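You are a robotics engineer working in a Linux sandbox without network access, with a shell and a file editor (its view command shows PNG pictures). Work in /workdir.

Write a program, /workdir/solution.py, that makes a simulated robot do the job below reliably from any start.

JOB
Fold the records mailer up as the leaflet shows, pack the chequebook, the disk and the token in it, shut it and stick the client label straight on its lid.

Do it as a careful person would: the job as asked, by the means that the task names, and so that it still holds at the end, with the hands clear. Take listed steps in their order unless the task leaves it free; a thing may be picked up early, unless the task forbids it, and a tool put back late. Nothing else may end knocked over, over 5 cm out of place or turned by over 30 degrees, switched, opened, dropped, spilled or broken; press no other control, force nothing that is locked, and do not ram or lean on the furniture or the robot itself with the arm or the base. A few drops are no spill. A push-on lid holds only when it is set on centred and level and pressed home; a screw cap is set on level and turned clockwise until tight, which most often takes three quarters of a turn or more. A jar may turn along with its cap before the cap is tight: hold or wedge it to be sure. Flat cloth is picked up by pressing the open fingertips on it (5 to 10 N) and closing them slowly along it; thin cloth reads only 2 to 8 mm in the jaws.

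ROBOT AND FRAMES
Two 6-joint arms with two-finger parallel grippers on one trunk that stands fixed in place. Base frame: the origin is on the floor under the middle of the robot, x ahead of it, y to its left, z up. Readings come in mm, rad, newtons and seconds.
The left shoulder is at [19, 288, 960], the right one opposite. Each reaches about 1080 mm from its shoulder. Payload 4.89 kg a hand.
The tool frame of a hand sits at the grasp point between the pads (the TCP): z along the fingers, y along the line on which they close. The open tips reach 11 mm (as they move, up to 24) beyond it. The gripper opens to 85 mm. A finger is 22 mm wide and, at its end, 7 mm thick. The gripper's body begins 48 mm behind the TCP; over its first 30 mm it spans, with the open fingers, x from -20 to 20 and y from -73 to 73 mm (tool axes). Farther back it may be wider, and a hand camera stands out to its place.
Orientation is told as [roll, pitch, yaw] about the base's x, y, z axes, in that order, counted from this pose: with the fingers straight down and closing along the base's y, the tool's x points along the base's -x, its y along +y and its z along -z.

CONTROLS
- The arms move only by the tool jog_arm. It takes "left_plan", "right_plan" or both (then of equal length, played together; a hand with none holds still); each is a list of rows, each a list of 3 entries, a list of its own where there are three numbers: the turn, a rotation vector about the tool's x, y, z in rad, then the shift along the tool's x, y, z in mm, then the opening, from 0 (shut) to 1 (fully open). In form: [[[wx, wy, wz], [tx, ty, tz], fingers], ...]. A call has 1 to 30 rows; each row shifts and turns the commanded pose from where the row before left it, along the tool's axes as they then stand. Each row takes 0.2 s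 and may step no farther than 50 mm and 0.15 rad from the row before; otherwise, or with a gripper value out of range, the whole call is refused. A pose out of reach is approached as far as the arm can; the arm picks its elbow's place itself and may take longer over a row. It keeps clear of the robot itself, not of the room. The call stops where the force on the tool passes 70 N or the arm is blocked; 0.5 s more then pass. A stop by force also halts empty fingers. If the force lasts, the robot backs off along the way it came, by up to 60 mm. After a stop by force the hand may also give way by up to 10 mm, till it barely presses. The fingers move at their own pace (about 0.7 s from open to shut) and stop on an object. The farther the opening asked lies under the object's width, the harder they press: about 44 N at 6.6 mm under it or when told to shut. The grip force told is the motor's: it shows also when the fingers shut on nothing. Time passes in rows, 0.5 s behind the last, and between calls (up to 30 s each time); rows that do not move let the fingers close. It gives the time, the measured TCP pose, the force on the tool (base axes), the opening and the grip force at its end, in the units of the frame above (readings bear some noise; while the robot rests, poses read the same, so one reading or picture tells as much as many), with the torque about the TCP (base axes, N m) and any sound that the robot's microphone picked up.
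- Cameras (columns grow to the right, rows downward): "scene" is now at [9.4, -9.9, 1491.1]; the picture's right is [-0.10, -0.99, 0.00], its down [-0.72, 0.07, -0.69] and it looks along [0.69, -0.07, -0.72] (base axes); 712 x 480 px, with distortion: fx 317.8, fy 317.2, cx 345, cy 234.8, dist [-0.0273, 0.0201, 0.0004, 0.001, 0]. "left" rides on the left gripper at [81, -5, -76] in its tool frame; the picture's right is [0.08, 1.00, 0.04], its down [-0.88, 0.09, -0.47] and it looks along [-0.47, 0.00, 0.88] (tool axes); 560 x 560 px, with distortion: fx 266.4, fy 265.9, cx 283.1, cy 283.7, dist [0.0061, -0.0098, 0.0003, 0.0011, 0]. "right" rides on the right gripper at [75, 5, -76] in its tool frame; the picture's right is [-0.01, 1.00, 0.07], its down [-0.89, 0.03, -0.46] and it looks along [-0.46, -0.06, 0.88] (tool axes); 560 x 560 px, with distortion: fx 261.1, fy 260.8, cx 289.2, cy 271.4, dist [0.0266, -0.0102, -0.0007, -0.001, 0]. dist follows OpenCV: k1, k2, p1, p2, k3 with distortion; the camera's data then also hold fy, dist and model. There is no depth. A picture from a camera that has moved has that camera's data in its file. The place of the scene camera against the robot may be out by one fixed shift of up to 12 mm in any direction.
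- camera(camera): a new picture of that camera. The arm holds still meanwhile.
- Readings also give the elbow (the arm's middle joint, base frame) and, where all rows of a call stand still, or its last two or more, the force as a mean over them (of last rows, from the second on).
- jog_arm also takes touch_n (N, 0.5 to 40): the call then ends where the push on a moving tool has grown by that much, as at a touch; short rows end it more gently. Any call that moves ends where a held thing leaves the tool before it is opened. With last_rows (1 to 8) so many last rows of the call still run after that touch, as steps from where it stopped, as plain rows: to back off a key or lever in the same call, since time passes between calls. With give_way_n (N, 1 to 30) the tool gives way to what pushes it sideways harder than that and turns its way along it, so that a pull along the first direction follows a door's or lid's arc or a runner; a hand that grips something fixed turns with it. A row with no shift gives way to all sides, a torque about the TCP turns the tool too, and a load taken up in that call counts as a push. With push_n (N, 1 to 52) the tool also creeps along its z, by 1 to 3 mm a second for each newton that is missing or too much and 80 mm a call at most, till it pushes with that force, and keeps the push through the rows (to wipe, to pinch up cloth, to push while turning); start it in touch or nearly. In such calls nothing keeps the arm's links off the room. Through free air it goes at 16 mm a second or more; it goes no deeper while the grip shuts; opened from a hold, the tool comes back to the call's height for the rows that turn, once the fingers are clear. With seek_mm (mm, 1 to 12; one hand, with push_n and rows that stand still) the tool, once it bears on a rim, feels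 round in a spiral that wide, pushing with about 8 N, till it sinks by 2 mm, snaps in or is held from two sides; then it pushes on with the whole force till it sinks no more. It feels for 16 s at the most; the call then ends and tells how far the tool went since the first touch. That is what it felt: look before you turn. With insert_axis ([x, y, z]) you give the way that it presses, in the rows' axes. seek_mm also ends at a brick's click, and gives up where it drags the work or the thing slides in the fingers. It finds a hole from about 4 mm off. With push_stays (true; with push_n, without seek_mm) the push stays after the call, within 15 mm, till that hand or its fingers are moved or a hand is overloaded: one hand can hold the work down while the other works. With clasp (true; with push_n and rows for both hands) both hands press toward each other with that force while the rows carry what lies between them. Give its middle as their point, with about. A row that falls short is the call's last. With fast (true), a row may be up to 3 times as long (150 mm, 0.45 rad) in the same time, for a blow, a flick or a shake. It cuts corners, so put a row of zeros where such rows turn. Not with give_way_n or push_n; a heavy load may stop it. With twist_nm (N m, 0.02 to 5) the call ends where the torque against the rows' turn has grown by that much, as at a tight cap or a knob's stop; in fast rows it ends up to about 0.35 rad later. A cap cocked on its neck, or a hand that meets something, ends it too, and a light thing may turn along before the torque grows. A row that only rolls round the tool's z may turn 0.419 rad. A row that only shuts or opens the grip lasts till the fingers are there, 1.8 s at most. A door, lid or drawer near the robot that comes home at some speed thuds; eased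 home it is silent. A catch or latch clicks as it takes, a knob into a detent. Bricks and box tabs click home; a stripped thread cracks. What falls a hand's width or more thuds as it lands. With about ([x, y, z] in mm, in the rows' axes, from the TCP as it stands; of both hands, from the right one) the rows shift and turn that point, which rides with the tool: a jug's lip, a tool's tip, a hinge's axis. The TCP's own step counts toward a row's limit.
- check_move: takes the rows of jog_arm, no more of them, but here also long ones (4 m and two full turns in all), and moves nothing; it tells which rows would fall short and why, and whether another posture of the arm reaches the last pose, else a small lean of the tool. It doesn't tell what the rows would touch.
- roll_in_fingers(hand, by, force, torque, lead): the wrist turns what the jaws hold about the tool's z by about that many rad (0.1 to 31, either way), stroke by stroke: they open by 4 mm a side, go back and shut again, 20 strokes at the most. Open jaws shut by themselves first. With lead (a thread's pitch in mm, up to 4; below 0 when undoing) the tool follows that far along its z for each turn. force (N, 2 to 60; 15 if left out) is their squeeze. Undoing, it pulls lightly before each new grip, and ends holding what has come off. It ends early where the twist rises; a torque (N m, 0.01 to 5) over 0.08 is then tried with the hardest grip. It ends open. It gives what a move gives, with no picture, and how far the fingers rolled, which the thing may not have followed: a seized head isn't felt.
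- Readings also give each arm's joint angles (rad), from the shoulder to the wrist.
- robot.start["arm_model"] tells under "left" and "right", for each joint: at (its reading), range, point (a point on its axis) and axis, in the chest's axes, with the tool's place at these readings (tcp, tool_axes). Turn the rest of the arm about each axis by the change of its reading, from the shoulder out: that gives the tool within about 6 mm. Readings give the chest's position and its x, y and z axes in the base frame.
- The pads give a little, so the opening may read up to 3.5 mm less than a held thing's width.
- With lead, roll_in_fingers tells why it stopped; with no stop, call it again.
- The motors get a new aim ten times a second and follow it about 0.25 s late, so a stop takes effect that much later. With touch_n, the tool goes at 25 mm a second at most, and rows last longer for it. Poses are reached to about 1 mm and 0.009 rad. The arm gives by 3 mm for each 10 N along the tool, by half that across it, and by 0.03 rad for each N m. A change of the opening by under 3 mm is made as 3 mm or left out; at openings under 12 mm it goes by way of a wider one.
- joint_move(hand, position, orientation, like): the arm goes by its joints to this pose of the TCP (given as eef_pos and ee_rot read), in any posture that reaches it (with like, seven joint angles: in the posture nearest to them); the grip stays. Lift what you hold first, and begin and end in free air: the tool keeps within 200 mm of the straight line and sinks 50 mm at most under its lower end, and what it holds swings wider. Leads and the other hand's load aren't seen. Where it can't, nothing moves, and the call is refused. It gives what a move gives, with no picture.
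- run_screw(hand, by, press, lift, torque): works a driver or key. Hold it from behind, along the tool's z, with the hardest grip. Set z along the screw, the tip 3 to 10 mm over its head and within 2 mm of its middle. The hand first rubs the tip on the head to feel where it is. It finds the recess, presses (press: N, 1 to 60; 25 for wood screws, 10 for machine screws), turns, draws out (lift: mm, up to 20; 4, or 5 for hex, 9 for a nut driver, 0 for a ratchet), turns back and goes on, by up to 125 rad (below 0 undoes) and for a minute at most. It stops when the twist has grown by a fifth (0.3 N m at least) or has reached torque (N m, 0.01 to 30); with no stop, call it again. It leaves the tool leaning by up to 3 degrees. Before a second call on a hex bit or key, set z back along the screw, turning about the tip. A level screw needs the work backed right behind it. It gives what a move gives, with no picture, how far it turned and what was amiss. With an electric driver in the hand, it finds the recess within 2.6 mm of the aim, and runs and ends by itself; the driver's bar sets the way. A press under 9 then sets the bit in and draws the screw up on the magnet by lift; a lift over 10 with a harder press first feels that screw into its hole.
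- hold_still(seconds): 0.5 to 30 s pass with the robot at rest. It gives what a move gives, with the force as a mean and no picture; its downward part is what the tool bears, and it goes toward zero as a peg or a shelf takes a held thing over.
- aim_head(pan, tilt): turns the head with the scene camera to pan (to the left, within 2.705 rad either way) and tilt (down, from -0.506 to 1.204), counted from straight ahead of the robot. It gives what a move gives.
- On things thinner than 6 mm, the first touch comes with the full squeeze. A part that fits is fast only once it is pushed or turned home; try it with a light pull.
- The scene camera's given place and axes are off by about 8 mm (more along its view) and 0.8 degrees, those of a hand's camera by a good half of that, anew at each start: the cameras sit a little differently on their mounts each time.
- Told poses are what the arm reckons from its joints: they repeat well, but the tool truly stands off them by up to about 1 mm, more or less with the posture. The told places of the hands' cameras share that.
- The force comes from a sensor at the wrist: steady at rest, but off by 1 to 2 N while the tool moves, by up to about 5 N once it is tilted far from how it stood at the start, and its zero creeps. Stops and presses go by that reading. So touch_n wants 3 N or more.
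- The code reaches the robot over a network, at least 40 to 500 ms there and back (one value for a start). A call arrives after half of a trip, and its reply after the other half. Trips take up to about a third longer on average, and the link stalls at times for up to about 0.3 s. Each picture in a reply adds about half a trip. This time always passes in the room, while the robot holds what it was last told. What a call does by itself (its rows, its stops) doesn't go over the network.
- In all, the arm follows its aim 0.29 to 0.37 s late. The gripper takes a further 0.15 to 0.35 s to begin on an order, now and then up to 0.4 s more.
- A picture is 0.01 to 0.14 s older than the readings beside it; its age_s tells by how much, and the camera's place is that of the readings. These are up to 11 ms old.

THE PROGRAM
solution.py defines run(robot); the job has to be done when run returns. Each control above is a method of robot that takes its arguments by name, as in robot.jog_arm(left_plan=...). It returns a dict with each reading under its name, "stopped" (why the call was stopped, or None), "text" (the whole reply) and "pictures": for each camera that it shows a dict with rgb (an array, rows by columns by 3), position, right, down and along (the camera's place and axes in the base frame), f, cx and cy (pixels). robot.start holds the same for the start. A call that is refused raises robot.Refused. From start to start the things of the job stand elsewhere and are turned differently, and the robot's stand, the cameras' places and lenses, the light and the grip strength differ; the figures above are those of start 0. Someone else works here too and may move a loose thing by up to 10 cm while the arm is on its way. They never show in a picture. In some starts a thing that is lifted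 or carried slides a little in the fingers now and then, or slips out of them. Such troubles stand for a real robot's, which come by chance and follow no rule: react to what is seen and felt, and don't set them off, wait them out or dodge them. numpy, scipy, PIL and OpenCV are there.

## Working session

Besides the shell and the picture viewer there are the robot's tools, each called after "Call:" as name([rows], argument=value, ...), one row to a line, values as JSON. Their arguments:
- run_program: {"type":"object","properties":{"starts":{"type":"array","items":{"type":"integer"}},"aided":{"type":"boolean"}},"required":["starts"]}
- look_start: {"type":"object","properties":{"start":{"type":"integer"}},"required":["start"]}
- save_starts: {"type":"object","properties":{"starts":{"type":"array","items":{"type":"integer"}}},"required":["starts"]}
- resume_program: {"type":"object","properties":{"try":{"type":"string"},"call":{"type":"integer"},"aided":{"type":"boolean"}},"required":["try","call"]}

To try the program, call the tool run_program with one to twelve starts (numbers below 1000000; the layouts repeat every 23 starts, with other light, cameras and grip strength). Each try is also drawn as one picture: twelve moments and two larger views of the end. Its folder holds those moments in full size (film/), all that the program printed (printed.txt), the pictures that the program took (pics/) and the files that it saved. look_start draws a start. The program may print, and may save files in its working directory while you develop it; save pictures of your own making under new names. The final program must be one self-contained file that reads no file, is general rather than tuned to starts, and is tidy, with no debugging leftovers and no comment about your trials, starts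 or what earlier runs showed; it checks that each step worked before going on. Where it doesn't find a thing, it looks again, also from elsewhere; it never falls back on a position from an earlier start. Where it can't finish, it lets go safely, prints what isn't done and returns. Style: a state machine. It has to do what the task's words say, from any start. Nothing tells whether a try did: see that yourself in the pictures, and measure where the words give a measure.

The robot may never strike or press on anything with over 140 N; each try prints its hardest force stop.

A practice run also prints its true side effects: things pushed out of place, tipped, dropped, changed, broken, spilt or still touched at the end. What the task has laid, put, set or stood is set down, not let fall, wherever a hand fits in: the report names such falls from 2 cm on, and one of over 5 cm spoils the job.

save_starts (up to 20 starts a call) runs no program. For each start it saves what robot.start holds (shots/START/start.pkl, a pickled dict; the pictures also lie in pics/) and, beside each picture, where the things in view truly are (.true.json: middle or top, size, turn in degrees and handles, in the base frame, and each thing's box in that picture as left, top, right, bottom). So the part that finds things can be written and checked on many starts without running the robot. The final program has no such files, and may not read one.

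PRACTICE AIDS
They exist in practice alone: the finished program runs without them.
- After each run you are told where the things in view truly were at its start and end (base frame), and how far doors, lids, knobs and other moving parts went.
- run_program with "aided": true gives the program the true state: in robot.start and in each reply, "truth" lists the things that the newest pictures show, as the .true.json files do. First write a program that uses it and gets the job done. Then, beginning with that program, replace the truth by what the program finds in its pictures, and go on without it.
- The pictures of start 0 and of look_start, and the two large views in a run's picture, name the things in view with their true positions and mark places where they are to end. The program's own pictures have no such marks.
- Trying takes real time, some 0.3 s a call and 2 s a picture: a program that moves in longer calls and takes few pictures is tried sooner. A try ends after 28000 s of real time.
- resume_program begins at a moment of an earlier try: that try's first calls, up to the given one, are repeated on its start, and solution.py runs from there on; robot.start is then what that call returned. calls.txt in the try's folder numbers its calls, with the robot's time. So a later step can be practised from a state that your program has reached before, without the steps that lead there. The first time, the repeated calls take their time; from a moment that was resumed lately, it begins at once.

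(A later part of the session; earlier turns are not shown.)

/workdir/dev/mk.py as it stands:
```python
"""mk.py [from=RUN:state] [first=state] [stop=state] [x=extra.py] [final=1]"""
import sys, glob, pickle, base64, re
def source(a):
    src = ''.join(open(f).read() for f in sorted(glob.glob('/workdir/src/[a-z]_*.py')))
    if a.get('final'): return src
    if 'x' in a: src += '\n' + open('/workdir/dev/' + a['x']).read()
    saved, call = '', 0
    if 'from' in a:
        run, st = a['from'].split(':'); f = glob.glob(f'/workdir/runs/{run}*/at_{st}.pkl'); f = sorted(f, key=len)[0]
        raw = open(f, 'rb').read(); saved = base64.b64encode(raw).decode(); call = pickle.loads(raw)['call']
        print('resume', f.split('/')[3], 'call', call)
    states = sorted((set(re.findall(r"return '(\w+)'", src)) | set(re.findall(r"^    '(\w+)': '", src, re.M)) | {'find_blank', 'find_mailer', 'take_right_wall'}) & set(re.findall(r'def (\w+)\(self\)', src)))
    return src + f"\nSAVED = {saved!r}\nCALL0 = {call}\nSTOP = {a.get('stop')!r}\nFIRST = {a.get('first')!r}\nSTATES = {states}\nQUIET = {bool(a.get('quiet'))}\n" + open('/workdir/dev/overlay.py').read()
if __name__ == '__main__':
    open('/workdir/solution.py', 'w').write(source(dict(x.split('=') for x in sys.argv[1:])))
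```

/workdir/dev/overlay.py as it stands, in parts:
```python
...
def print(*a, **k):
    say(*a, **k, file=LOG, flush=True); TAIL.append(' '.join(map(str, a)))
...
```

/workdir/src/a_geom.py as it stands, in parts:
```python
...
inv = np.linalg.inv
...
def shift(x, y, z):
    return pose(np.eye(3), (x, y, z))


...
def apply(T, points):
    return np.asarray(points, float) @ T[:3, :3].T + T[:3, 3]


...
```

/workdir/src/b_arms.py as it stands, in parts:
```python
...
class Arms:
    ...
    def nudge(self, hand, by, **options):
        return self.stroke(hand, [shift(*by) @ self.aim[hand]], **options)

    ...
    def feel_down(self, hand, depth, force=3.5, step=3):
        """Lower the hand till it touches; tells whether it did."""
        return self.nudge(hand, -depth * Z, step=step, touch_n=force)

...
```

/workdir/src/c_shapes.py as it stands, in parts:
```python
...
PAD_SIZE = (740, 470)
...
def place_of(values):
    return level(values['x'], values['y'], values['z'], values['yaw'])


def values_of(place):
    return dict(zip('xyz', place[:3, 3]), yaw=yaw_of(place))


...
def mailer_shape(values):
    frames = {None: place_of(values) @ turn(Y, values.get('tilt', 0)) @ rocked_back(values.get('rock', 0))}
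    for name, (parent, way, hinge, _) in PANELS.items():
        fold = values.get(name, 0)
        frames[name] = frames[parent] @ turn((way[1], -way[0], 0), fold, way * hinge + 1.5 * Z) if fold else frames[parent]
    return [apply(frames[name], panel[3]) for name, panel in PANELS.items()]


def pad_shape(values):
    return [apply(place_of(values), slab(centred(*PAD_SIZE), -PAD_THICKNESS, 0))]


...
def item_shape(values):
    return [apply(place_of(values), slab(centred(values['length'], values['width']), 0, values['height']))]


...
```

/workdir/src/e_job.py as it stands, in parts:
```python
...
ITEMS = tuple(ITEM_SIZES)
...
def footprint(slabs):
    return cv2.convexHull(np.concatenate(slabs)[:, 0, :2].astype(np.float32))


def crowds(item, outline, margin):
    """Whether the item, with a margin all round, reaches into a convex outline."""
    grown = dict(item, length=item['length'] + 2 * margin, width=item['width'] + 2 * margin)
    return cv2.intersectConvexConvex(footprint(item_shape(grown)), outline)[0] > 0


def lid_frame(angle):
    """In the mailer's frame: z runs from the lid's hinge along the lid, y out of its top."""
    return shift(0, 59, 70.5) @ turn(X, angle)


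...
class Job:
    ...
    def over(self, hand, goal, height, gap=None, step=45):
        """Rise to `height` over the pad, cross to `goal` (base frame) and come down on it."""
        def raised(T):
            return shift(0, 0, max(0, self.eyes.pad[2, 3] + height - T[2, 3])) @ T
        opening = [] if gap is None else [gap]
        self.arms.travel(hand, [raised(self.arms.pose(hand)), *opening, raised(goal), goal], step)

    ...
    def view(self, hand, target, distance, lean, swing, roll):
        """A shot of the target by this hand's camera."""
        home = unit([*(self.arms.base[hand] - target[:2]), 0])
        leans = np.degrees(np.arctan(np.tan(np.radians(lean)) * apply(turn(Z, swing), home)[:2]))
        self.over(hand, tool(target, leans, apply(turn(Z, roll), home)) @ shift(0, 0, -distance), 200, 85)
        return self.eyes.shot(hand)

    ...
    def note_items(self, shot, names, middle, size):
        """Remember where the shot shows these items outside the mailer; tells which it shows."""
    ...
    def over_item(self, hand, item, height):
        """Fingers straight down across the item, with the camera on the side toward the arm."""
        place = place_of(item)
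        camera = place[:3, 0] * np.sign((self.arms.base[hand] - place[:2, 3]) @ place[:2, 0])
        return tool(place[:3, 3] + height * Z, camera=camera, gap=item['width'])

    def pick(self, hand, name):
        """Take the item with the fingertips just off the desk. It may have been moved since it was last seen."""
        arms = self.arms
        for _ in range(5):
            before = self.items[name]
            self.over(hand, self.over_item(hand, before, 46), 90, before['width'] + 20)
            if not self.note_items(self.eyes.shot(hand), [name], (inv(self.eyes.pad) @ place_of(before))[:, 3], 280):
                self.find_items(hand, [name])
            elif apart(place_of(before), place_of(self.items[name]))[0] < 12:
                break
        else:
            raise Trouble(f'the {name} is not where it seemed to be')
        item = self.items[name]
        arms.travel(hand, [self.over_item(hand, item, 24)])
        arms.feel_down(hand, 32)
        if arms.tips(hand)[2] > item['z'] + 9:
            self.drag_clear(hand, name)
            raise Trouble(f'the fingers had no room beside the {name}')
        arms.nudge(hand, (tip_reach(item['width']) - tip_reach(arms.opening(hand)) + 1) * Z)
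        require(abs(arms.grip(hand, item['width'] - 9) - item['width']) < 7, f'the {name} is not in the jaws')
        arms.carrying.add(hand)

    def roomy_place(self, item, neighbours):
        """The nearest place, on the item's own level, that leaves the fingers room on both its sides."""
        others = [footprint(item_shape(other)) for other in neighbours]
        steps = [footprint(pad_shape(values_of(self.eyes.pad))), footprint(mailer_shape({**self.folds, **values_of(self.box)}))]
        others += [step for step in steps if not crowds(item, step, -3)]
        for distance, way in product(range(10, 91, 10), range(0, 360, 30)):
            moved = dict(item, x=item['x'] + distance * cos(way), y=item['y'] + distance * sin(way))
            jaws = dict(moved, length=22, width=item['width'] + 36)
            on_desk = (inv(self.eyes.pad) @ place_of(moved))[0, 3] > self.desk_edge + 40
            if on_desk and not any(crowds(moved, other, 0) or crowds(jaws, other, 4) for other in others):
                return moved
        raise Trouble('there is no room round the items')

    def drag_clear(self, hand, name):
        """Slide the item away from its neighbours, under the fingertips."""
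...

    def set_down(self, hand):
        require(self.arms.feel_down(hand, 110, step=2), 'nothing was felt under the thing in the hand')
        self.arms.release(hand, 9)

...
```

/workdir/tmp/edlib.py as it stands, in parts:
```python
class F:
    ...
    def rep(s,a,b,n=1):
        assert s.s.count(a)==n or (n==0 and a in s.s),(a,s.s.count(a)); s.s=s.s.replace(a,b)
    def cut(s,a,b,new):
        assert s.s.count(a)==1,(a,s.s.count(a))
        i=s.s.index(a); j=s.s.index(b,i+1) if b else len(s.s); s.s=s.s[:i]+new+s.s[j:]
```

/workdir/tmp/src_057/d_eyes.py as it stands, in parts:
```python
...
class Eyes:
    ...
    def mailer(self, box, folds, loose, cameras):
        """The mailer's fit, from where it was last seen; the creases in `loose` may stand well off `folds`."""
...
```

Call:
run_program(starts=[10,7,9], aided=true)

```text
start 10: the program ran to its end; ended at 905 s after 456 calls; force stops 0; side effects: none; picture: runs/063_start10/film.png
truly, at the start (base frame, mm): records mailer middle [807.0, -385.0, 736.0], turned -31.0 degrees; chequebook middle [756.0, -114.0, 742.0], turned -125.0 degrees; records mailer inside top [809.0, -381.0, 737.0], turned -31.0 degrees; disk middle [540.0, -222.0, 742.0], turned -28.0 degrees; token middle [696.0, -9.0, 742.0], turned -120.0 degrees; client label middle [1083.0, -437.0, 805.0], turned -41.0 degrees; records mailer left lid wing middle [813.0, -172.0, 736.0], turned to 0.0 degrees (shut 90.0, open 0.0); records mailer left front ear middle [662.0, -405.0, 736.0], turned to -0.0 degrees (shut 90.0, open 0.0); records mailer front wall middle [758.0, -464.0, 736.0], turned to 0.0 degrees (shut 90.0, open 0.0); records mailer left back ear middle [757.0, -247.0, 736.0], turned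 to 0.0 degrees (shut 90.0, open 0.0); records mailer left inner wall middle [635.0, -281.0, 736.0], turned to -0.0 degrees (shut 90.0, open 0.0)
truly, at the end (base frame, mm): client label middle [668.0, -195.0, 804.0], turned -81.0 degrees; records mailer right wall top middle [675.0, -265.0, 805.0], turned to 93.0 degrees (shut 90.0, open 0.0); records mailer left wall top middle [648.0, -91.0, 805.0], turned to 88.2 degrees (shut 90.0, open 0.0); records mailer right lid wing middle [675.0, -257.0, 777.0], turned to 89.2 degrees (shut 90.0, open 0.0); records mailer left lid wing middle [651.0, -99.0, 777.0], turned to 89.2 degrees (shut 90.0, open 0.0); records mailer left outer wall middle [647.0, -88.0, 771.0], turned to 89.6 degrees (shut 90.0, open 0.0); records mailer right outer wall middle [675.0, -268.0, 771.0], turned to 89.6 degrees (shut 90.0, open 0.0); records mailer right inner wall middle [674.0, -261.0, 771.0], turned to 86.4 degrees (shut 90.0, open 0.0); records mailer left inner wall middle [648.0, -95.0, 771.0], turned to 91.2 degrees (shut 90.0, open 0.0); records mailer lid middle [662.0, -178.0, 803.0], turned to 91.5 degrees (shut 90.0, open 0.0); records mailer front wall middle [603.0, -187.0, 770.0], turned to 89.4 degrees (shut 90.0, open 0.0); records mailer tuck flap middle [606.0, -187.0, 769.0], turned to 88.1 degrees (shut 90.0, open 0.0); records mailer back wall middle [719.0, -169.0, 771.0], turned to 90.8 degrees (shut 90.0, open 0.0); blue desk pad middle [869.0, -310.0, 732.0], turned -41.0 degrees
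truly, parts that move: records mailer left lid wing turns from 90 (shut) to 0 (open) degrees: 0 at the start, 0 to 164.8 on the way, 89.2 at the end; records mailer left front ear turns from 90 (shut) to 0 (open) degrees: -0 at the start, -38.8 to 171.9 on the way, 89.6 at the end; records mailer front wall turns from 90 (shut) to 0 (open) degrees: 0 at the start, 0 to 161.4 on the way, 89.4 at the end; records mailer left back ear turns from 90 (shut) to 0 (open) degrees: 0 at the start, -75.9 to 167.2 on the way, 89.5 at the end; records mailer left inner wall turns from 90 (shut) to 0 (open) degrees: -0 at the start, -0 to 109.5 on the way, 91.2 at the end; records mailer left outer wall turns from 90 (shut) to 0 (open) degrees: 0 at the start, 0 to 90.4 on the way, 89.6 at the end; records mailer left wall top turns from 90 (shut) to 0 (open) degrees: -0 at the start, -0 to 89.2 on the way, 88.2 at the end; records mailer back wall turns from 90 (shut) to 0 (open) degrees: -0 at the start, -0.5 to 160.8 on the way, 90.8 at the end
== press_label call 432 t=872
roll_right_wall: injected
pack: the fingers had no room beside the chequebook

start 7: the program ran to its end; ended at 1008 s after 449 calls; force stops 0; side effects: none; picture: runs/063_start7/film.png
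truly, at the start (base frame, mm): records mailer middle [803.0, -289.0, 750.0], turned -2.0 degrees; chequebook middle [459.0, -281.0, 756.0], turned -11.0 degrees; records mailer inside top [804.0, -285.0, 751.0], turned -2.0 degrees; disk middle [591.0, -112.0, 756.0], turned -25.0 degrees; token middle [528.0, -28.0, 756.0], turned 14.0 degrees; client label middle [1062.0, -185.0, 819.0], turned -8.0 degrees; mailer leaflet middle [852.0, 175.0, 877.0], turned -7.0 degrees; records mailer left front ear middle [686.0, -376.0, 750.0], turned to -0.0 degrees (shut 90.0, open 0.0); records mailer left inner wall middle [603.0, -280.0, 750.0], turned to -0.0 degrees (shut 90.0, open 0.0); records mailer left lid wing middle [706.0, -99.0, 750.0], turned to 0.0 degrees (shut 90.0, open 0.0); records mailer left wall top middle [640.0, -282.0, 750.0], turned to -0.0 degrees (shut 90.0, open 0.0); records mailer tuck flap middle [815.0, -15.0, 750.0], turned to -0.0 degrees (shut 90.0, open 0.0); records mailer left outer wall middle [678.0, -283.0, 750.0], turned to 0.0 degrees (shut 90.0, open 0.0); records mailer lid middle [811.0, -103.0, 750.0], turned to -0.0 degrees (shut 90.0, open 0.0); records mailer left back ear middle [694.0, -192.0, 750.0], turned to 0.0 degrees (shut 90.0, open 0.0); records mailer front wall middle [799.0, -382.0, 750.0], turned to 0.0 degrees (shut 90.0, open 0.0)
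truly, at the end (base frame, mm): records mailer middle [575.0, -198.0, 750.0], turned -61.0 degrees; chequebook middle [323.0, -200.0, 752.0], turned -8.0 degrees; records mailer inside top [578.0, -196.0, 751.0], turned -61.0 degrees; disk middle [362.0, -137.0, 752.0], turned -3.0 degrees; token middle [351.0, -262.0, 752.0], turned -8.0 degrees; client label middle [1063.0, -185.0, 819.0], turned -8.0 degrees; records mailer left lid wing middle [587.0, -98.0, 882.0], turned to 85.5 degrees (shut 90.0, open 0.0); records mailer right lid wing middle [666.0, -240.0, 882.0], turned to 85.4 degrees (shut 90.0, open 0.0); records mailer tuck flap middle [649.0, -157.0, 946.0], turned to 67.4 degrees (shut 90.0, open 0.0); records mailer left wall top middle [532.0, -121.0, 819.0], turned to 89.2 degrees (shut 90.0, open 0.0); records mailer right wall top middle [617.0, -274.0, 819.0], turned to 91.9 degrees (shut 90.0, open 0.0); records mailer left outer wall middle [531.0, -118.0, 785.0], turned to 89.6 degrees (shut 90.0, open 0.0); records mailer right outer wall middle [618.0, -277.0, 785.0], turned to 89.6 degrees (shut 90.0, open 0.0); records mailer left inner wall middle [534.0, -124.0, 785.0], turned to 90.2 degrees (shut 90.0, open 0.0); records mailer right inner wall middle [615.0, -271.0, 785.0], turned to 87.5 degrees (shut 90.0, open 0.0); records mailer lid middle [647.0, -158.0, 871.0], turned to -23.9 degrees (shut 90.0, open 0.0)
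truly, parts that move: records mailer left front ear turns from 90 (shut) to 0 (open) degrees: -0 at the start, -74.6 to 172 on the way, 89.7 at the end; records mailer left inner wall turns from 90 (shut) to 0 (open) degrees: -0 at the start, -0 to 109.9 on the way, 90.2 at the end; records mailer left lid wing turns from 90 (shut) to 0 (open) degrees: 0 at the start, 0 to 162.4 on the way, 85.5 at the end; records mailer left wall top turns from 90 (shut) to 0 (open) degrees: -0 at the start, -0 to 99.5 on the way, 89.2 at the end; records mailer tuck flap turns from 90 (shut) to 0 (open) degrees: -0 at the start, -1 to 128.3 on the way, 67.4 at the end; records mailer left outer wall turns from 90 (shut) to 0 (open) degrees: 0 at the start, 0 to 90.4 on the way, 89.6 at the end; records mailer lid turns from 90 (shut) to 0 (open) degrees: -0 at the start, -49.9 to 9.4 on the way, -23.9 at the end; records mailer left back ear turns from 90 (shut) to 0 (open) degrees: 0 at the start, -62.4 to 169.1 on the way, 89.5 at the end
== pack call 429 t=960
roll_right_wall: injected
roll_left_wall: injected
pack: the fingers had no room beside the chequebook
pack: the fingers had no room beside the chequebook
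pack: the fingers had no room beside the chequebook
pack: the fingers had no room beside the chequebook
pack: the fingers had no room beside the chequebook
pack: the fingers had no room beside the chequebook
Not done: pack the chequebook, pack the disk, pack the token, shut the mailer, stick the label on

start 9: the program ran to its end; ended at 1017 s after 408 calls; force stops 0; side effects: none; picture: runs/063_start9/film.png
truly, at the start (base frame, mm): records mailer middle [794.0, -229.0, 746.0], turned -36.0 degrees; chequebook middle [701.0, 14.0, 752.0], turned 147.0 degrees; records mailer inside top [796.0, -225.0, 748.0], turned -36.0 degrees; disk middle [567.0, 52.0, 753.0], turned 80.0 degrees; token middle [635.0, 130.0, 753.0], turned -137.0 degrees; client label middle [1068.0, -272.0, 816.0], turned -38.0 degrees; records mailer front wall middle [738.0, -304.0, 746.0], turned to 0.0 degrees (shut 90.0, open 0.0); records mailer left front ear middle [647.0, -235.0, 746.0], turned to -0.0 degrees (shut 90.0, open 0.0); records mailer left outer wall middle [693.0, -154.0, 746.0], turned to 0.0 degrees (shut 90.0, open 0.0); records mailer right front ear middle [830.0, -370.0, 746.0], turned to -0.0 degrees (shut 90.0, open 0.0); records mailer left wall top middle [662.0, -132.0, 746.0], turned to -0.0 degrees (shut 90.0, open 0.0); records mailer left inner wall middle [632.0, -109.0, 746.0], turned to -0.0 degrees (shut 90.0, open 0.0); records mailer right outer wall middle [894.0, -303.0, 746.0], turned to 0.0 degrees (shut 90.0, open 0.0); records mailer left back ear middle [757.0, -87.0, 746.0], turned to 0.0 degrees (shut 90.0, open 0.0); records mailer back wall middle [849.0, -153.0, 746.0], turned to -0.0 degrees (shut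 90.0, open 0.0); blue desk pad middle [848.0, -156.0, 743.0], turned -38.0 degrees
truly, at the end (base frame, mm): records mailer middle [642.0, -29.0, 746.0], turned -81.0 degrees; chequebook middle [415.0, 93.0, 748.0], turned 144.0 degrees; records mailer inside top [646.0, -28.0, 748.0], turned -81.0 degrees; disk middle [480.0, 130.0, 749.0], turned -42.0 degrees; token middle [416.0, 25.0, 749.0], turned 143.0 degrees; client label middle [1068.0, -272.0, 815.0], turned -38.0 degrees; records mailer left lid wing middle [687.0, 60.0, 879.0], turned to 86.9 degrees (shut 90.0, open 0.0); records mailer right lid wing middle [712.0, -100.0, 879.0], turned to 85.0 degrees (shut 90.0, open 0.0); records mailer tuck flap middle [725.0, -15.0, 943.0], turned to 67.6 degrees (shut 90.0, open 0.0); records mailer left wall top middle [628.0, 58.0, 816.0], turned to 89.8 degrees (shut 90.0, open 0.0); records mailer right wall top middle [656.0, -115.0, 816.0], turned to 89.6 degrees (shut 90.0, open 0.0); records mailer left outer wall middle [627.0, 61.0, 781.0], turned to 89.6 degrees (shut 90.0, open 0.0); records mailer right outer wall middle [656.0, -119.0, 781.0], turned to 89.6 degrees (shut 90.0, open 0.0); records mailer left inner wall middle [629.0, 54.0, 782.0], turned to 89.7 degrees (shut 90.0, open 0.0); records mailer right inner wall middle [655.0, -111.0, 782.0], turned to 89.8 degrees (shut 90.0, open 0.0); records mailer lid middle [723.0, -16.0, 868.0], turned to -24.8 degrees (shut 90.0, open 0.0)
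truly, parts that move: records mailer front wall turns from 90 (shut) to 0 (open) degrees: 0 at the start, 0 to 161.7 on the way, 89.5 at the end; records mailer left front ear turns from 90 (shut) to 0 (open) degrees: -0 at the start, -78.8 to 172 on the way, 89.5 at the end; records mailer left outer wall turns from 90 (shut) to 0 (open) degrees: 0 at the start, 0 to 90.4 on the way, 89.6 at the end; records mailer right front ear turns from 90 (shut) to 0 (open) degrees: -0 at the start, -78.8 to 167.9 on the way, 89.5 at the end; records mailer left wall top turns from 90 (shut) to 0 (open) degrees: -0 at the start, -0 to 89.8 on the way, 89.8 at the end; records mailer left inner wall turns from 90 (shut) to 0 (open) degrees: -0 at the start, -0 to 100.6 on the way, 89.7 at the end; records mailer right outer wall turns from 90 (shut) to 0 (open) degrees: 0 at the start, 0 to 90.4 on the way, 89.6 at the end; records mailer left back ear turns from 90 (shut) to 0 (open) degrees: 0 at the start, -76.4 to 168.4 on the way, 89.5 at the end
== pack call 388 t=961
roll_left_wall: injected
pack: the fingers had no room beside the chequebook
pack: the fingers had no room beside the chequebook
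pack: the fingers had no room beside the chequebook
pack: the fingers had no room beside the chequebook
pack: the fingers had no room beside the chequebook
pack: the fingers had no room beside the chequebook
Not done: pack the chequebook, pack the disk, pack the token, shut the mailer, stick the label on
```

```bash
cd /workdir && for s in 9 7; do sed -n '/== pack/,$p' runs/063_start$s/log.txt | grep -E "drag|pick|EYE item|pack:" | cut -c1-150 | head -42; echo; done; grep desk_edge runs/063_start[97]/log.txt
```

```text
282 EYE item chequebook True c0.53 m1.00 w53 pad -459 -68 -2.0 y3 err 1.0 -0.1 -3.3 y0.3
283 pick:5 R -131,-175,49 F-1,0,0 g73.2 
284 EYE item chequebook True c0.54 m1.00 w52 pad -459 -67 -2.0 y3 err 0.9 -1.2 -3.3 y0.7
285 pick:13 R -133,-176,27 F-1,1,1 g73.2 
286 pick:14 R -133,-176,12 F-1,0,1 g73.2 right hand): the force on the tool changed
289 EYE item chequebook True c0.54 m1.00 w51 pad -459 -67 -2.0 y3 err 1.1 -0.3 -3.3 y0.4
289 EYE item disk True c0.56 m0.90 w49 pad -467 -6 -2.0 y176 err -1.0 -1.9 -2.3 y0.4
289 EYE item token True c0.75 m1.00 w40 pad -452 -127 -2.0 y1 err 1.2 -1.0 -2.3 y-0.0
290 drag_clea:6 R -132,-176,40 F-1,0,0 g20.0 
291 drag_clea:7 R -132,-176,11 F-1,1,1 g20.0 (right hand): the force on the tool change
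292 drag_clea:8 R -171,-222,12 F0,0,8 g20.0 
pack: the fingers had no room beside the chequebook
303 EYE item chequebook False c0.00 m0.00 w53 pad -398 -20 3.0 y125 err -4.6 78.5 -8.3 y58.2
305 EYE item chequebook True c0.50 m1.00 w53 pad -460 -68 -2.0 y3 err 0.9 -1.2 -3.3 y0.7
306 pick:5 R -134,-178,49 F0,0,0 g73.2 
307 EYE item chequebook True c0.54 m1.00 w52 pad -460 -67 -2.0 y2 err 0.8 -1.8 -3.3 y0.9
308 pick:13 R -134,-177,27 F-1,-1,0 g73.2 
309 pick:14 R -134,-177,12 F-1,1,2 g73.2 right hand): the force on the tool changed
311 EYE item chequebook True c0.54 m1.00 w51 pad -461 -68 -2.0 y3 err 1.4 -1.4 -3.3 y0.7
311 EYE item disk True c0.55 m0.94 w48 pad -467 -5 -2.0 y176 err -1.1 -1.3 -2.3 y0.2
311 EYE item token True c0.72 m1.00 w41 pad -452 -126 -2.0 y1 err 1.3 -1.2 -2.3 y-0.1
312 drag_clea:6 R -133,-177,39 F0,0,1 g20.0 
313 drag_clea:7 R -133,-177,11 F-1,0,1 g20.0 (right hand): the force on the tool change
314 drag_clea:8 R -170,-223,11 F2,2,6 g20.0 
pack: the fingers had no room beside the chequebook
324 EYE item chequebook False c0.00 m0.00 w53 pad -397 -20 3.0 y125 err 2.2 92.2 -8.3 y58.3
326 EYE item chequebook True c0.53 m1.00 w53 pad -475 -70 -2.0 y3 err 0.9 -0.9 -3.3 y0.4
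327 pick:5 R -142,-190,50 F0,1,0 g73.2 
328 EYE item chequebook True c0.53 m1.00 w52 pad -475 -69 -2.0 y3 err 0.9 -1.6 -3.3 y0.7
329 pick:13 R -143,-189,27 F-1,0,0 g73.2 
330 pick:14 R -143,-189,12 F-1,0,1 g73.2 right hand): the force on the tool changed
332 EYE item chequebook True c0.54 m1.00 w51 pad -475 -70 -2.0 y3 err 0.9 -0.9 -3.3 y0.6
332 EYE item disk True c0.55 m1.00 w48 pad -467 -6 -2.0 y176 err -1.1 -1.8 -2.3 y0.2
332 EYE item token True c0.74 m1.00 w41 pad -452 -127 -2.0 y1 err 1.6 0.3 -2.3 y-0.1
333 drag_clea:6 R -143,-190,40 F0,0,1 g19.6 
334 drag_clea:7 R -143,-190,11 F1,-1,5 g19.6 
335 drag_clea:8 R -172,-227,11 F3,5,10 g20.0 
pack: the fingers had no room beside the chequebook
346 EYE item chequebook False c0.00 m0.00 w53 pad -398 -20 3.0 y125 err 4.0 97.1 -8.3 y57.3
348 EYE item chequebook True c0.51 m1.00 w53 pad -481 -71 -2.0 y2 err 1.2 -1.3 -3.3 y-0.0
349 pick:5 R -145,-194,49 F0,0,0 g73.2 
350 EYE item chequebook True c0.52 m1.00 w52 pad -478 -73 -2.0 y2 err -1.8 0.8 -3.3 y-0.0

323 EYE item chequebook True c0.49 m1.00 w53 pad -451 -67 -2.0 y0 err -1.1 -0.3 -2.7 y-0.3
324 pick:5 R -101,-190,49 F1,1,0 g73.1 
325 EYE item chequebook True c0.46 m1.00 w52 pad -454 -68 -2.0 y0 err 1.4 0.1 -2.7 y-0.3
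326 pick:13 R -104,-193,27 F0,-1,0 g73.1 
327 pick:14 R -103,-193,12 F0,0,1 g73.1 right hand): the force on the tool changed
330 EYE item chequebook True c0.49 m1.00 w52 pad -453 -67 -2.0 y0 err 0.0 -0.5 -2.7 y-0.5
330 EYE item disk True c0.57 m0.98 w49 pad -456 -4 -2.0 y5 err -0.4 0.2 -2.7 y-0.6
330 EYE item token True c0.94 m1.00 w41 pad -450 -127 -2.0 y0 err -0.0 -1.0 -2.7 y-0.3
331 drag_clea:6 R -102,-192,40 F-1,0,0 g20.1 
332 drag_clea:7 R -102,-191,11 F-1,0,3 g20.1 (right hand): the force on the tool change
333 drag_clea:8 R -131,-243,11 F1,3,5 g20.1 
pack: the fingers had no room beside the chequebook
344 EYE item chequebook False c0.00 m0.00 w53 pad -390 2 3.0 y115 err -32.8 98.4 -7.7 y65.0
346 EYE item chequebook True c0.49 m1.00 w53 pad -465 -69 -2.0 y0 err -0.8 -0.6 -2.7 y-0.5
347 pick:5 R -108,-201,49 F0,1,0 g73.1 
348 EYE item chequebook True c0.45 m1.00 w52 pad -467 -69 -2.0 y0 err 1.5 -0.3 -2.7 y-0.4
349 pick:13 R -110,-204,27 F0,1,0 g73.1 
350 pick:14 R -110,-204,12 F-1,1,1 g73.1 right hand): the force on the tool changed
352 EYE item chequebook True c0.49 m1.00 w52 pad -466 -69 -2.0 y0 err 0.2 -0.9 -2.7 y-0.4
352 EYE item disk True c0.59 m0.98 w49 pad -457 -4 -2.0 y4 err 0.3 0.2 -2.7 y-0.5
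352 EYE item token True c0.88 m1.00 w41 pad -450 -127 -2.0 y0 err -0.3 -0.8 -2.7 y-0.2
353 drag_clea:6 R -109,-203,40 F0,1,0 g19.7 
354 drag_clea:7 R -109,-203,11 F0,0,2 g19.7 (right hand): the force on the tool change
355 drag_clea:8 R -133,-245,11 F3,4,8 g19.7 
pack: the fingers had no room beside the chequebook
366 EYE item chequebook False c0.00 m0.00 w53 pad -390 2 3.0 y115 err -28.3 109.8 -7.7 y65.1
368 EYE item chequebook True c0.49 m1.00 w53 pad -477 -70 -2.0 y0 err -0.7 0.4 -2.7 y-0.5
369 pick:5 R -113,-213,49 F0,0,0 g73.1 
370 EYE item chequebook True c0.46 m1.00 w52 pad -479 -71 -2.0 y0 err 1.7 0.6 -2.7 y-0.4
371 pick:13 R -116,-215,28 F0,0,-1 g73.1 
372 pick:14 R -115,-214,12 F1,0,1 g73.1 right hand): the force on the tool changed
374 EYE item chequebook True c0.49 m1.00 w52 pad -478 -70 -2.0 y0 err 0.5 -0.1 -2.7 y-0.4
374 EYE item disk True c0.59 m1.00 w52 pad -456 -6 -2.0 y4 err 0.0 2.0 -2.7 y-0.5
374 EYE item token True c0.92 m1.00 w41 pad -450 -127 -2.0 y0 err 0.2 -1.5 -2.7 y-0.5
375 drag_clea:6 R -115,-214,40 F-1,1,-1 g20.1 
376 drag_clea:7 R -116,-214,11 F0,0,0 g20.1 (right hand): the force on the tool change
377 drag_clea:8 R -134,-249,11 F1,3,6 g20.1 
pack: the fingers had no room beside the chequebook
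389 EYE item chequebook False c0.00 m0.00 w53 pad -390 2 3.0 y115 err -27.3 112.6 -7.7 y65.0
391 EYE item chequebook True c0.48 m1.00 w53 pad -480 -71 -2.0 y0 err -0.8 0.0 -2.7 y-0.4
392 pick:5 R -116,-216,49 F0,0,0 g73.1 
393 EYE item chequebook True c0.46 m1.00 w52 pad -482 -71 -2.0 y0 err 1.6 0.3 -2.7 y-0.4

runs/063_start7/log.txt:15 EYE desk_edge -592
runs/063_start9/log.txt:15 EYE desk_edge -572
```

```bash
cd /workdir && cat > tmp/ed.py <<'EOF'
from edlib import *
with F('src/e_job.py') as f:
    f.rep('self.drag_clear(hand, name)', 'self.make_room(hand, name)')
    f.cut('    def roomy_place(self, item, neighbours):', '    def set_down(self, hand):', '''    def can_slide(self, item, moved):
        """Whether the item stays on the desk, and runs neither against the pad's edge nor against the mailer."""
        x, y = (inv(self.eyes.pad) @ place_of(moved))[:2, 3]
        edges = footprint(pad_shape(values_of(self.eyes.pad))), footprint(mailer_shape({**self.folds, **values_of(self.box)}))
        on_desk = x > self.desk_edge + 40 and abs(y) < PAD_SIZE[1] / 2 - 20
        return on_desk and all(crowds(moved, edge, -3) <= crowds(item, edge, -3) for edge in edges)

    def make_room(self, hand, name):
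        """Push the item, or one beside it, lengthwise till the fingers have room on both its sides."""
        def free(shape, of_all_but, margin):
            return not any(crowds(shape, footprint(item_shape(after[other])), margin) for other in after if other != of_all_but)
        middle = place_of(self.items[name])[:3, 3]
        seen = self.note_items(self.view(hand, middle, 250, 0, 0, 0), ITEMS, apply(inv(self.eyes.pad), middle), 360)
        seen[name] = self.items[name]
        for distance, (mover, item), way in product(range(20, 91, 10), seen.items(), (1, -1)):
            pusher = along_item(item, -way * (item['length'] / 2 + 17), length=22, width=20)
            after = {**seen, mover: along_item(item, way * distance)}
            jaws = along_item(after[name], 0, length=22, width=after[name]['width'] + 36)
            if free(pusher, mover, 9) and free(after[mover], mover, -2) and free(jaws, name, 4) and self.can_slide(item, after[mover]):
                self.over(hand, self.over_item(hand, pusher, 30), 90, pusher['width'])
                self.arms.feel_down(hand, 24)
                self.arms.nudge(hand, place_of(item)[:3, 0] * way * (distance + 6), step=6)
                return

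''')
    f.rep('''def lid_frame(angle):''', '''def along_item(item, distance, **size):
    return dict(item, **values_of(place_of(item) @ shift(distance, 0, 0)), **size)


def lid_frame(angle):''')
EOF
PYTHONPATH=tmp python3 tmp/ed.py; python3 dev/lint.py; grep "== pack" runs/063_start[79]/log.txt | head -20; python3 dev/mk.py from=063_start9:fold_tuck_flap stop=fetch_label
```

```text
undefined {'trouble'}
unused []
lines 1499 longest 139
runs/063_start7/log.txt:== pack call 320 t=721
runs/063_start7/log.txt:== pack call 341 t=769
runs/063_start7/log.txt:== pack call 363 t=817
runs/063_start7/log.txt:== pack call 385 t=864
runs/063_start7/log.txt:== pack call 408 t=914
runs/063_start7/log.txt:== pack call 429 t=960
runs/063_start9/log.txt:== pack call 279 t=681
runs/063_start9/log.txt:== pack call 300 t=735
runs/063_start9/log.txt:== pack call 321 t=790
runs/063_start9/log.txt:== pack call 343 t=845
runs/063_start9/log.txt:== pack call 365 t=905
runs/063_start9/log.txt:== pack call 388 t=961
resume 063_start9 call 264
```

```bash
cd /workdir && python3 dev/mk.py from=063_start9:fold_tuck_flap stop=fetch_label && grep -n "def make_room" solution.py
```

```text
resume 063_start9 call 264
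876:    def make_room(self, hand, name):
```

Call:
resume_program(try="063_start9", call=264, aided=true)

```text
start 9: the program ran to its end; ended at 957 s after 128 calls; force stops 0; side effects: none; picture: runs/064_start9/film.png
truly, at the start (base frame, mm): records mailer middle [794.0, -229.0, 746.0], turned -36.0 degrees; chequebook middle [701.0, 14.0, 752.0], turned 147.0 degrees; records mailer inside top [796.0, -225.0, 748.0], turned -36.0 degrees; disk middle [567.0, 52.0, 753.0], turned 80.0 degrees; token middle [635.0, 130.0, 753.0], turned -137.0 degrees; client label middle [1068.0, -272.0, 816.0], turned -38.0 degrees; records mailer front wall middle [738.0, -304.0, 746.0], turned to 0.0 degrees (shut 90.0, open 0.0); records mailer left front ear middle [647.0, -235.0, 746.0], turned to -0.0 degrees (shut 90.0, open 0.0); records mailer left outer wall middle [693.0, -154.0, 746.0], turned to 0.0 degrees (shut 90.0, open 0.0); records mailer right front ear middle [830.0, -370.0, 746.0], turned to -0.0 degrees (shut 90.0, open 0.0); records mailer left wall top middle [662.0, -132.0, 746.0], turned to -0.0 degrees (shut 90.0, open 0.0); records mailer left inner wall middle [632.0, -109.0, 746.0], turned to -0.0 degrees (shut 90.0, open 0.0); records mailer right outer wall middle [894.0, -303.0, 746.0], turned to 0.0 degrees (shut 90.0, open 0.0); records mailer left back ear middle [757.0, -87.0, 746.0], turned to 0.0 degrees (shut 90.0, open 0.0); records mailer back wall middle [849.0, -153.0, 746.0], turned to -0.0 degrees (shut 90.0, open 0.0); blue desk pad middle [848.0, -156.0, 743.0], turned -38.0 degrees
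truly, at the end (base frame, mm): client label middle [1068.0, -272.0, 815.0], turned -38.0 degrees; records mailer left wall top middle [628.0, 58.0, 816.0], turned to 89.7 degrees (shut 90.0, open 0.0); records mailer right wall top middle [656.0, -116.0, 816.0], turned to 89.6 degrees (shut 90.0, open 0.0); records mailer right lid wing middle [656.0, -108.0, 788.0], turned to 89.1 degrees (shut 90.0, open 0.0); records mailer left lid wing middle [630.0, 50.0, 788.0], turned to 89.1 degrees (shut 90.0, open 0.0); records mailer left outer wall middle [628.0, 61.0, 781.0], turned to 89.6 degrees (shut 90.0, open 0.0); records mailer right outer wall middle [657.0, -119.0, 781.0], turned to 89.6 degrees (shut 90.0, open 0.0); records mailer left inner wall middle [629.0, 54.0, 782.0], turned to 89.7 degrees (shut 90.0, open 0.0); records mailer right inner wall middle [656.0, -112.0, 782.0], turned to 89.8 degrees (shut 90.0, open 0.0); records mailer lid middle [643.0, -29.0, 814.0], turned to 90.4 degrees (shut 90.0, open 0.0); records mailer tuck flap middle [587.0, -38.0, 782.0], turned to 89.2 degrees (shut 90.0, open 0.0); records mailer front wall middle [584.0, -38.0, 781.0], turned to 89.3 degrees (shut 90.0, open 0.0); records mailer back wall middle [700.0, -20.0, 781.0], turned to 91.0 degrees (shut 90.0, open 0.0); blue desk pad middle [848.0, -156.0, 743.0], turned -38.0 degrees
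truly, parts that move: records mailer front wall turns from 90 (shut) to 0 (open) degrees: 0 at the start, 0 to 161.7 on the way, 89.3 at the end; records mailer left front ear turns from 90 (shut) to 0 (open) degrees: -0 at the start, -78.8 to 172 on the way, 89.5 at the end; records mailer left outer wall turns from 90 (shut) to 0 (open) degrees: 0 at the start, 0 to 90.4 on the way, 89.6 at the end; records mailer right front ear turns from 90 (shut) to 0 (open) degrees: -0 at the start, -78.8 to 167.9 on the way, 89.5 at the end; records mailer left wall top turns from 90 (shut) to 0 (open) degrees: -0 at the start, -0 to 89.7 on the way, 89.7 at the end; records mailer left inner wall turns from 90 (shut) to 0 (open) degrees: -0 at the start, -0 to 100.6 on the way, 89.7 at the end; records mailer right outer wall turns from 90 (shut) to 0 (open) degrees: 0 at the start, 0 to 90.4 on the way, 89.6 at the end; records mailer left back ear turns from 90 (shut) to 0 (open) degrees: 0 at the start, -76.4 to 168.4 on the way, 89.5 at the end
== fetch_label call 392 t=954
pack: the fingers had no room beside the chequebook
pack: the right hand lost what it held
```

```bash
cd /workdir && sed -n '/== pack/,$p' runs/064_start9/log.txt | grep -E "make_room|EYE item|pack:|shut_lid|left the" | cut -c1-140; python3 dev/mk.py final=1; cp -r src tmp/src_064; python3 -c "print([(s, s % 23) for s in range(92, 116)])"
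```

```text
282 EYE item chequebook True c0.53 m1.00 w53 pad -458 -67 -2.0 y3 err 0.9 -0.2 -3.3 y0.3
284 EYE item chequebook True c0.54 m1.00 w52 pad -459 -67 -2.0 y3 err 1.0 -0.9 -3.3 y0.5
288 EYE item chequebook True c0.54 m1.00 w51 pad -459 -67 -2.0 y3 err 1.1 -0.5 -3.3 y0.4
288 EYE item disk True c0.55 m0.72 w50 pad -467 -6 -2.0 y175 err -0.8 -2.0 -2.3 y1.0
288 EYE item token True c0.72 m1.00 w41 pad -452 -127 -2.0 y1 err 1.1 -0.9 -2.3 y0.0
289 make_room:12 R -88,-131,28 F0,1,1 g20.0 
290 make_room:13 R -88,-131,4 F0,-1,0 g20.0 
291 make_room:14 R -141,-185,4 F0,0,1 g20.0 
pack: the fingers had no room beside the chequebook
301 EYE item chequebook False c0.00 m0.00 w53 pad -397 -21 3.0 y125 err 33.5 136.4 -8.3 y58.0
303 EYE item chequebook True c0.49 m1.00 w52 pad -528 -71 -2.0 y3 err -0.2 -1.2 -3.3 y0.2
305 EYE item chequebook True c0.49 m1.00 w52 pad -526 -73 -2.0 y3 err -2.0 0.6 -3.3 y0.2
312 EYE item chequebook True c0.49 m0.91 w52 pad -243 -28 83.1 y-133 err -2.6 1.4 -1.4 y0.6
317 EYE item chequebook True c0.49 m0.91 w53 pad -240 -27 3.0 y47 err 1.1 -1.2 -1.3 y0.3
319 EYE item disk False c0.00 m0.00 w53 pad -274 13 19.0 y113 err 62.8 182.2 -23.3 y63.0
321 EYE item disk True c0.52 m1.00 w49 pad -466 -3 -2.0 y176 err -0.0 -0.7 -2.3 y0.5
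323 EYE item disk True c0.43 m1.00 w50 pad -464 -3 -2.0 y176 err 2.5 -0.9 -2.3 y0.2
330 EYE item disk False c0.47 m0.46 w53 pad -254 -34 81.5 y48 err 13.7 -4.2 -5.8 y-0.4
334 EYE item disk True c0.58 m1.00 w50 pad -243 -27 19.0 y47 err 1.7 -1.1 -1.3 y0.3
336 EYE item token False c0.15 m0.00 w42 pad -176 -49 35.0 y89 err -85.4 272.3 -39.3 y-85.5
338 EYE item token True c0.75 m1.00 w40 pad -451 -127 -2.0 y3 err 0.4 -1.7 -2.3 y0.5
340 EYE item token True c0.73 m1.00 w40 pad -453 -127 -2.0 y3 err 2.9 -1.5 -2.3 y0.2
345 put_in:7 R -1,-136,24 F-1,0,0 g30.4 right hand): the held thing left the tool;
pack: the right hand lost what it held
355 EYE item token False c0.14 m0.02 w42 pad -170 -29 35.0 y42 err -236.9 81.1 -37.3 y-19.8
357 EYE item token True c0.89 m1.00 w41 pad -401 -126 -2.0 y22 err 0.3 -2.2 -0.3 y0.7
359 EYE item token True c0.75 m1.00 w40 pad -401 -126 -2.0 y22 err 0.8 -1.8 -0.3 y0.3
366 EYE item token True c0.64 m0.90 w41 pad -241 -25 82.2 y-134 err 1.0 1.2 2.4 y0.3
371 EYE item token True c0.70 m1.00 w41 pad -242 -31 35.0 y46 err 1.4 -1.3 -1.3 y-0.2
== shut_lid call 373 t=907
377 shut_lid:17 R -0,135,219 F-1,0,0 g52.4 
380 shut_lid:19 R -0,7,147 F0,0,4 g52.4 B=91 Lid=30 Tk=108 
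381 shut_lid:19 R 0,-16,98 F0,-2,3 g56.0 Lid=60 Tk=115 LW=89 RW=89 
382 shut_lid:20 R 0,-21,84 F0,1,4 g64.4 M(1,2,-1 y0 t0) Lid=67 Tk=104 
383 shut_lid:21 R -1,-36,79 F0,0,4 g85.3 M(1,1,-1 y0 t0) Lid=77 Tk=100 
384 shut_lid:22 R -1,-37,74 F0,0,4 g85.3 Lid=89 Tk=91 
385 shut_lid:23 R 0,-42,94 F-1,1,1 g0.0 Lid=86 Tk=93 
386 shut_lid:24 R 0,-41,69 F0,0,2 g0.0 Lid=90 Tk=89 
[(92, 0), (93, 1), (94, 2), (95, 3), (96, 4), (97, 5), (98, 6), (99, 7), (100, 8), (101, 9), (102, 10), (103, 11), (104, 12), (105, 13), (106, 14), (107, 15), (108, 16), (109, 17), (110, 18), (111, 19), (112, 20), (113, 21), (114, 22), (115, 0)]
```

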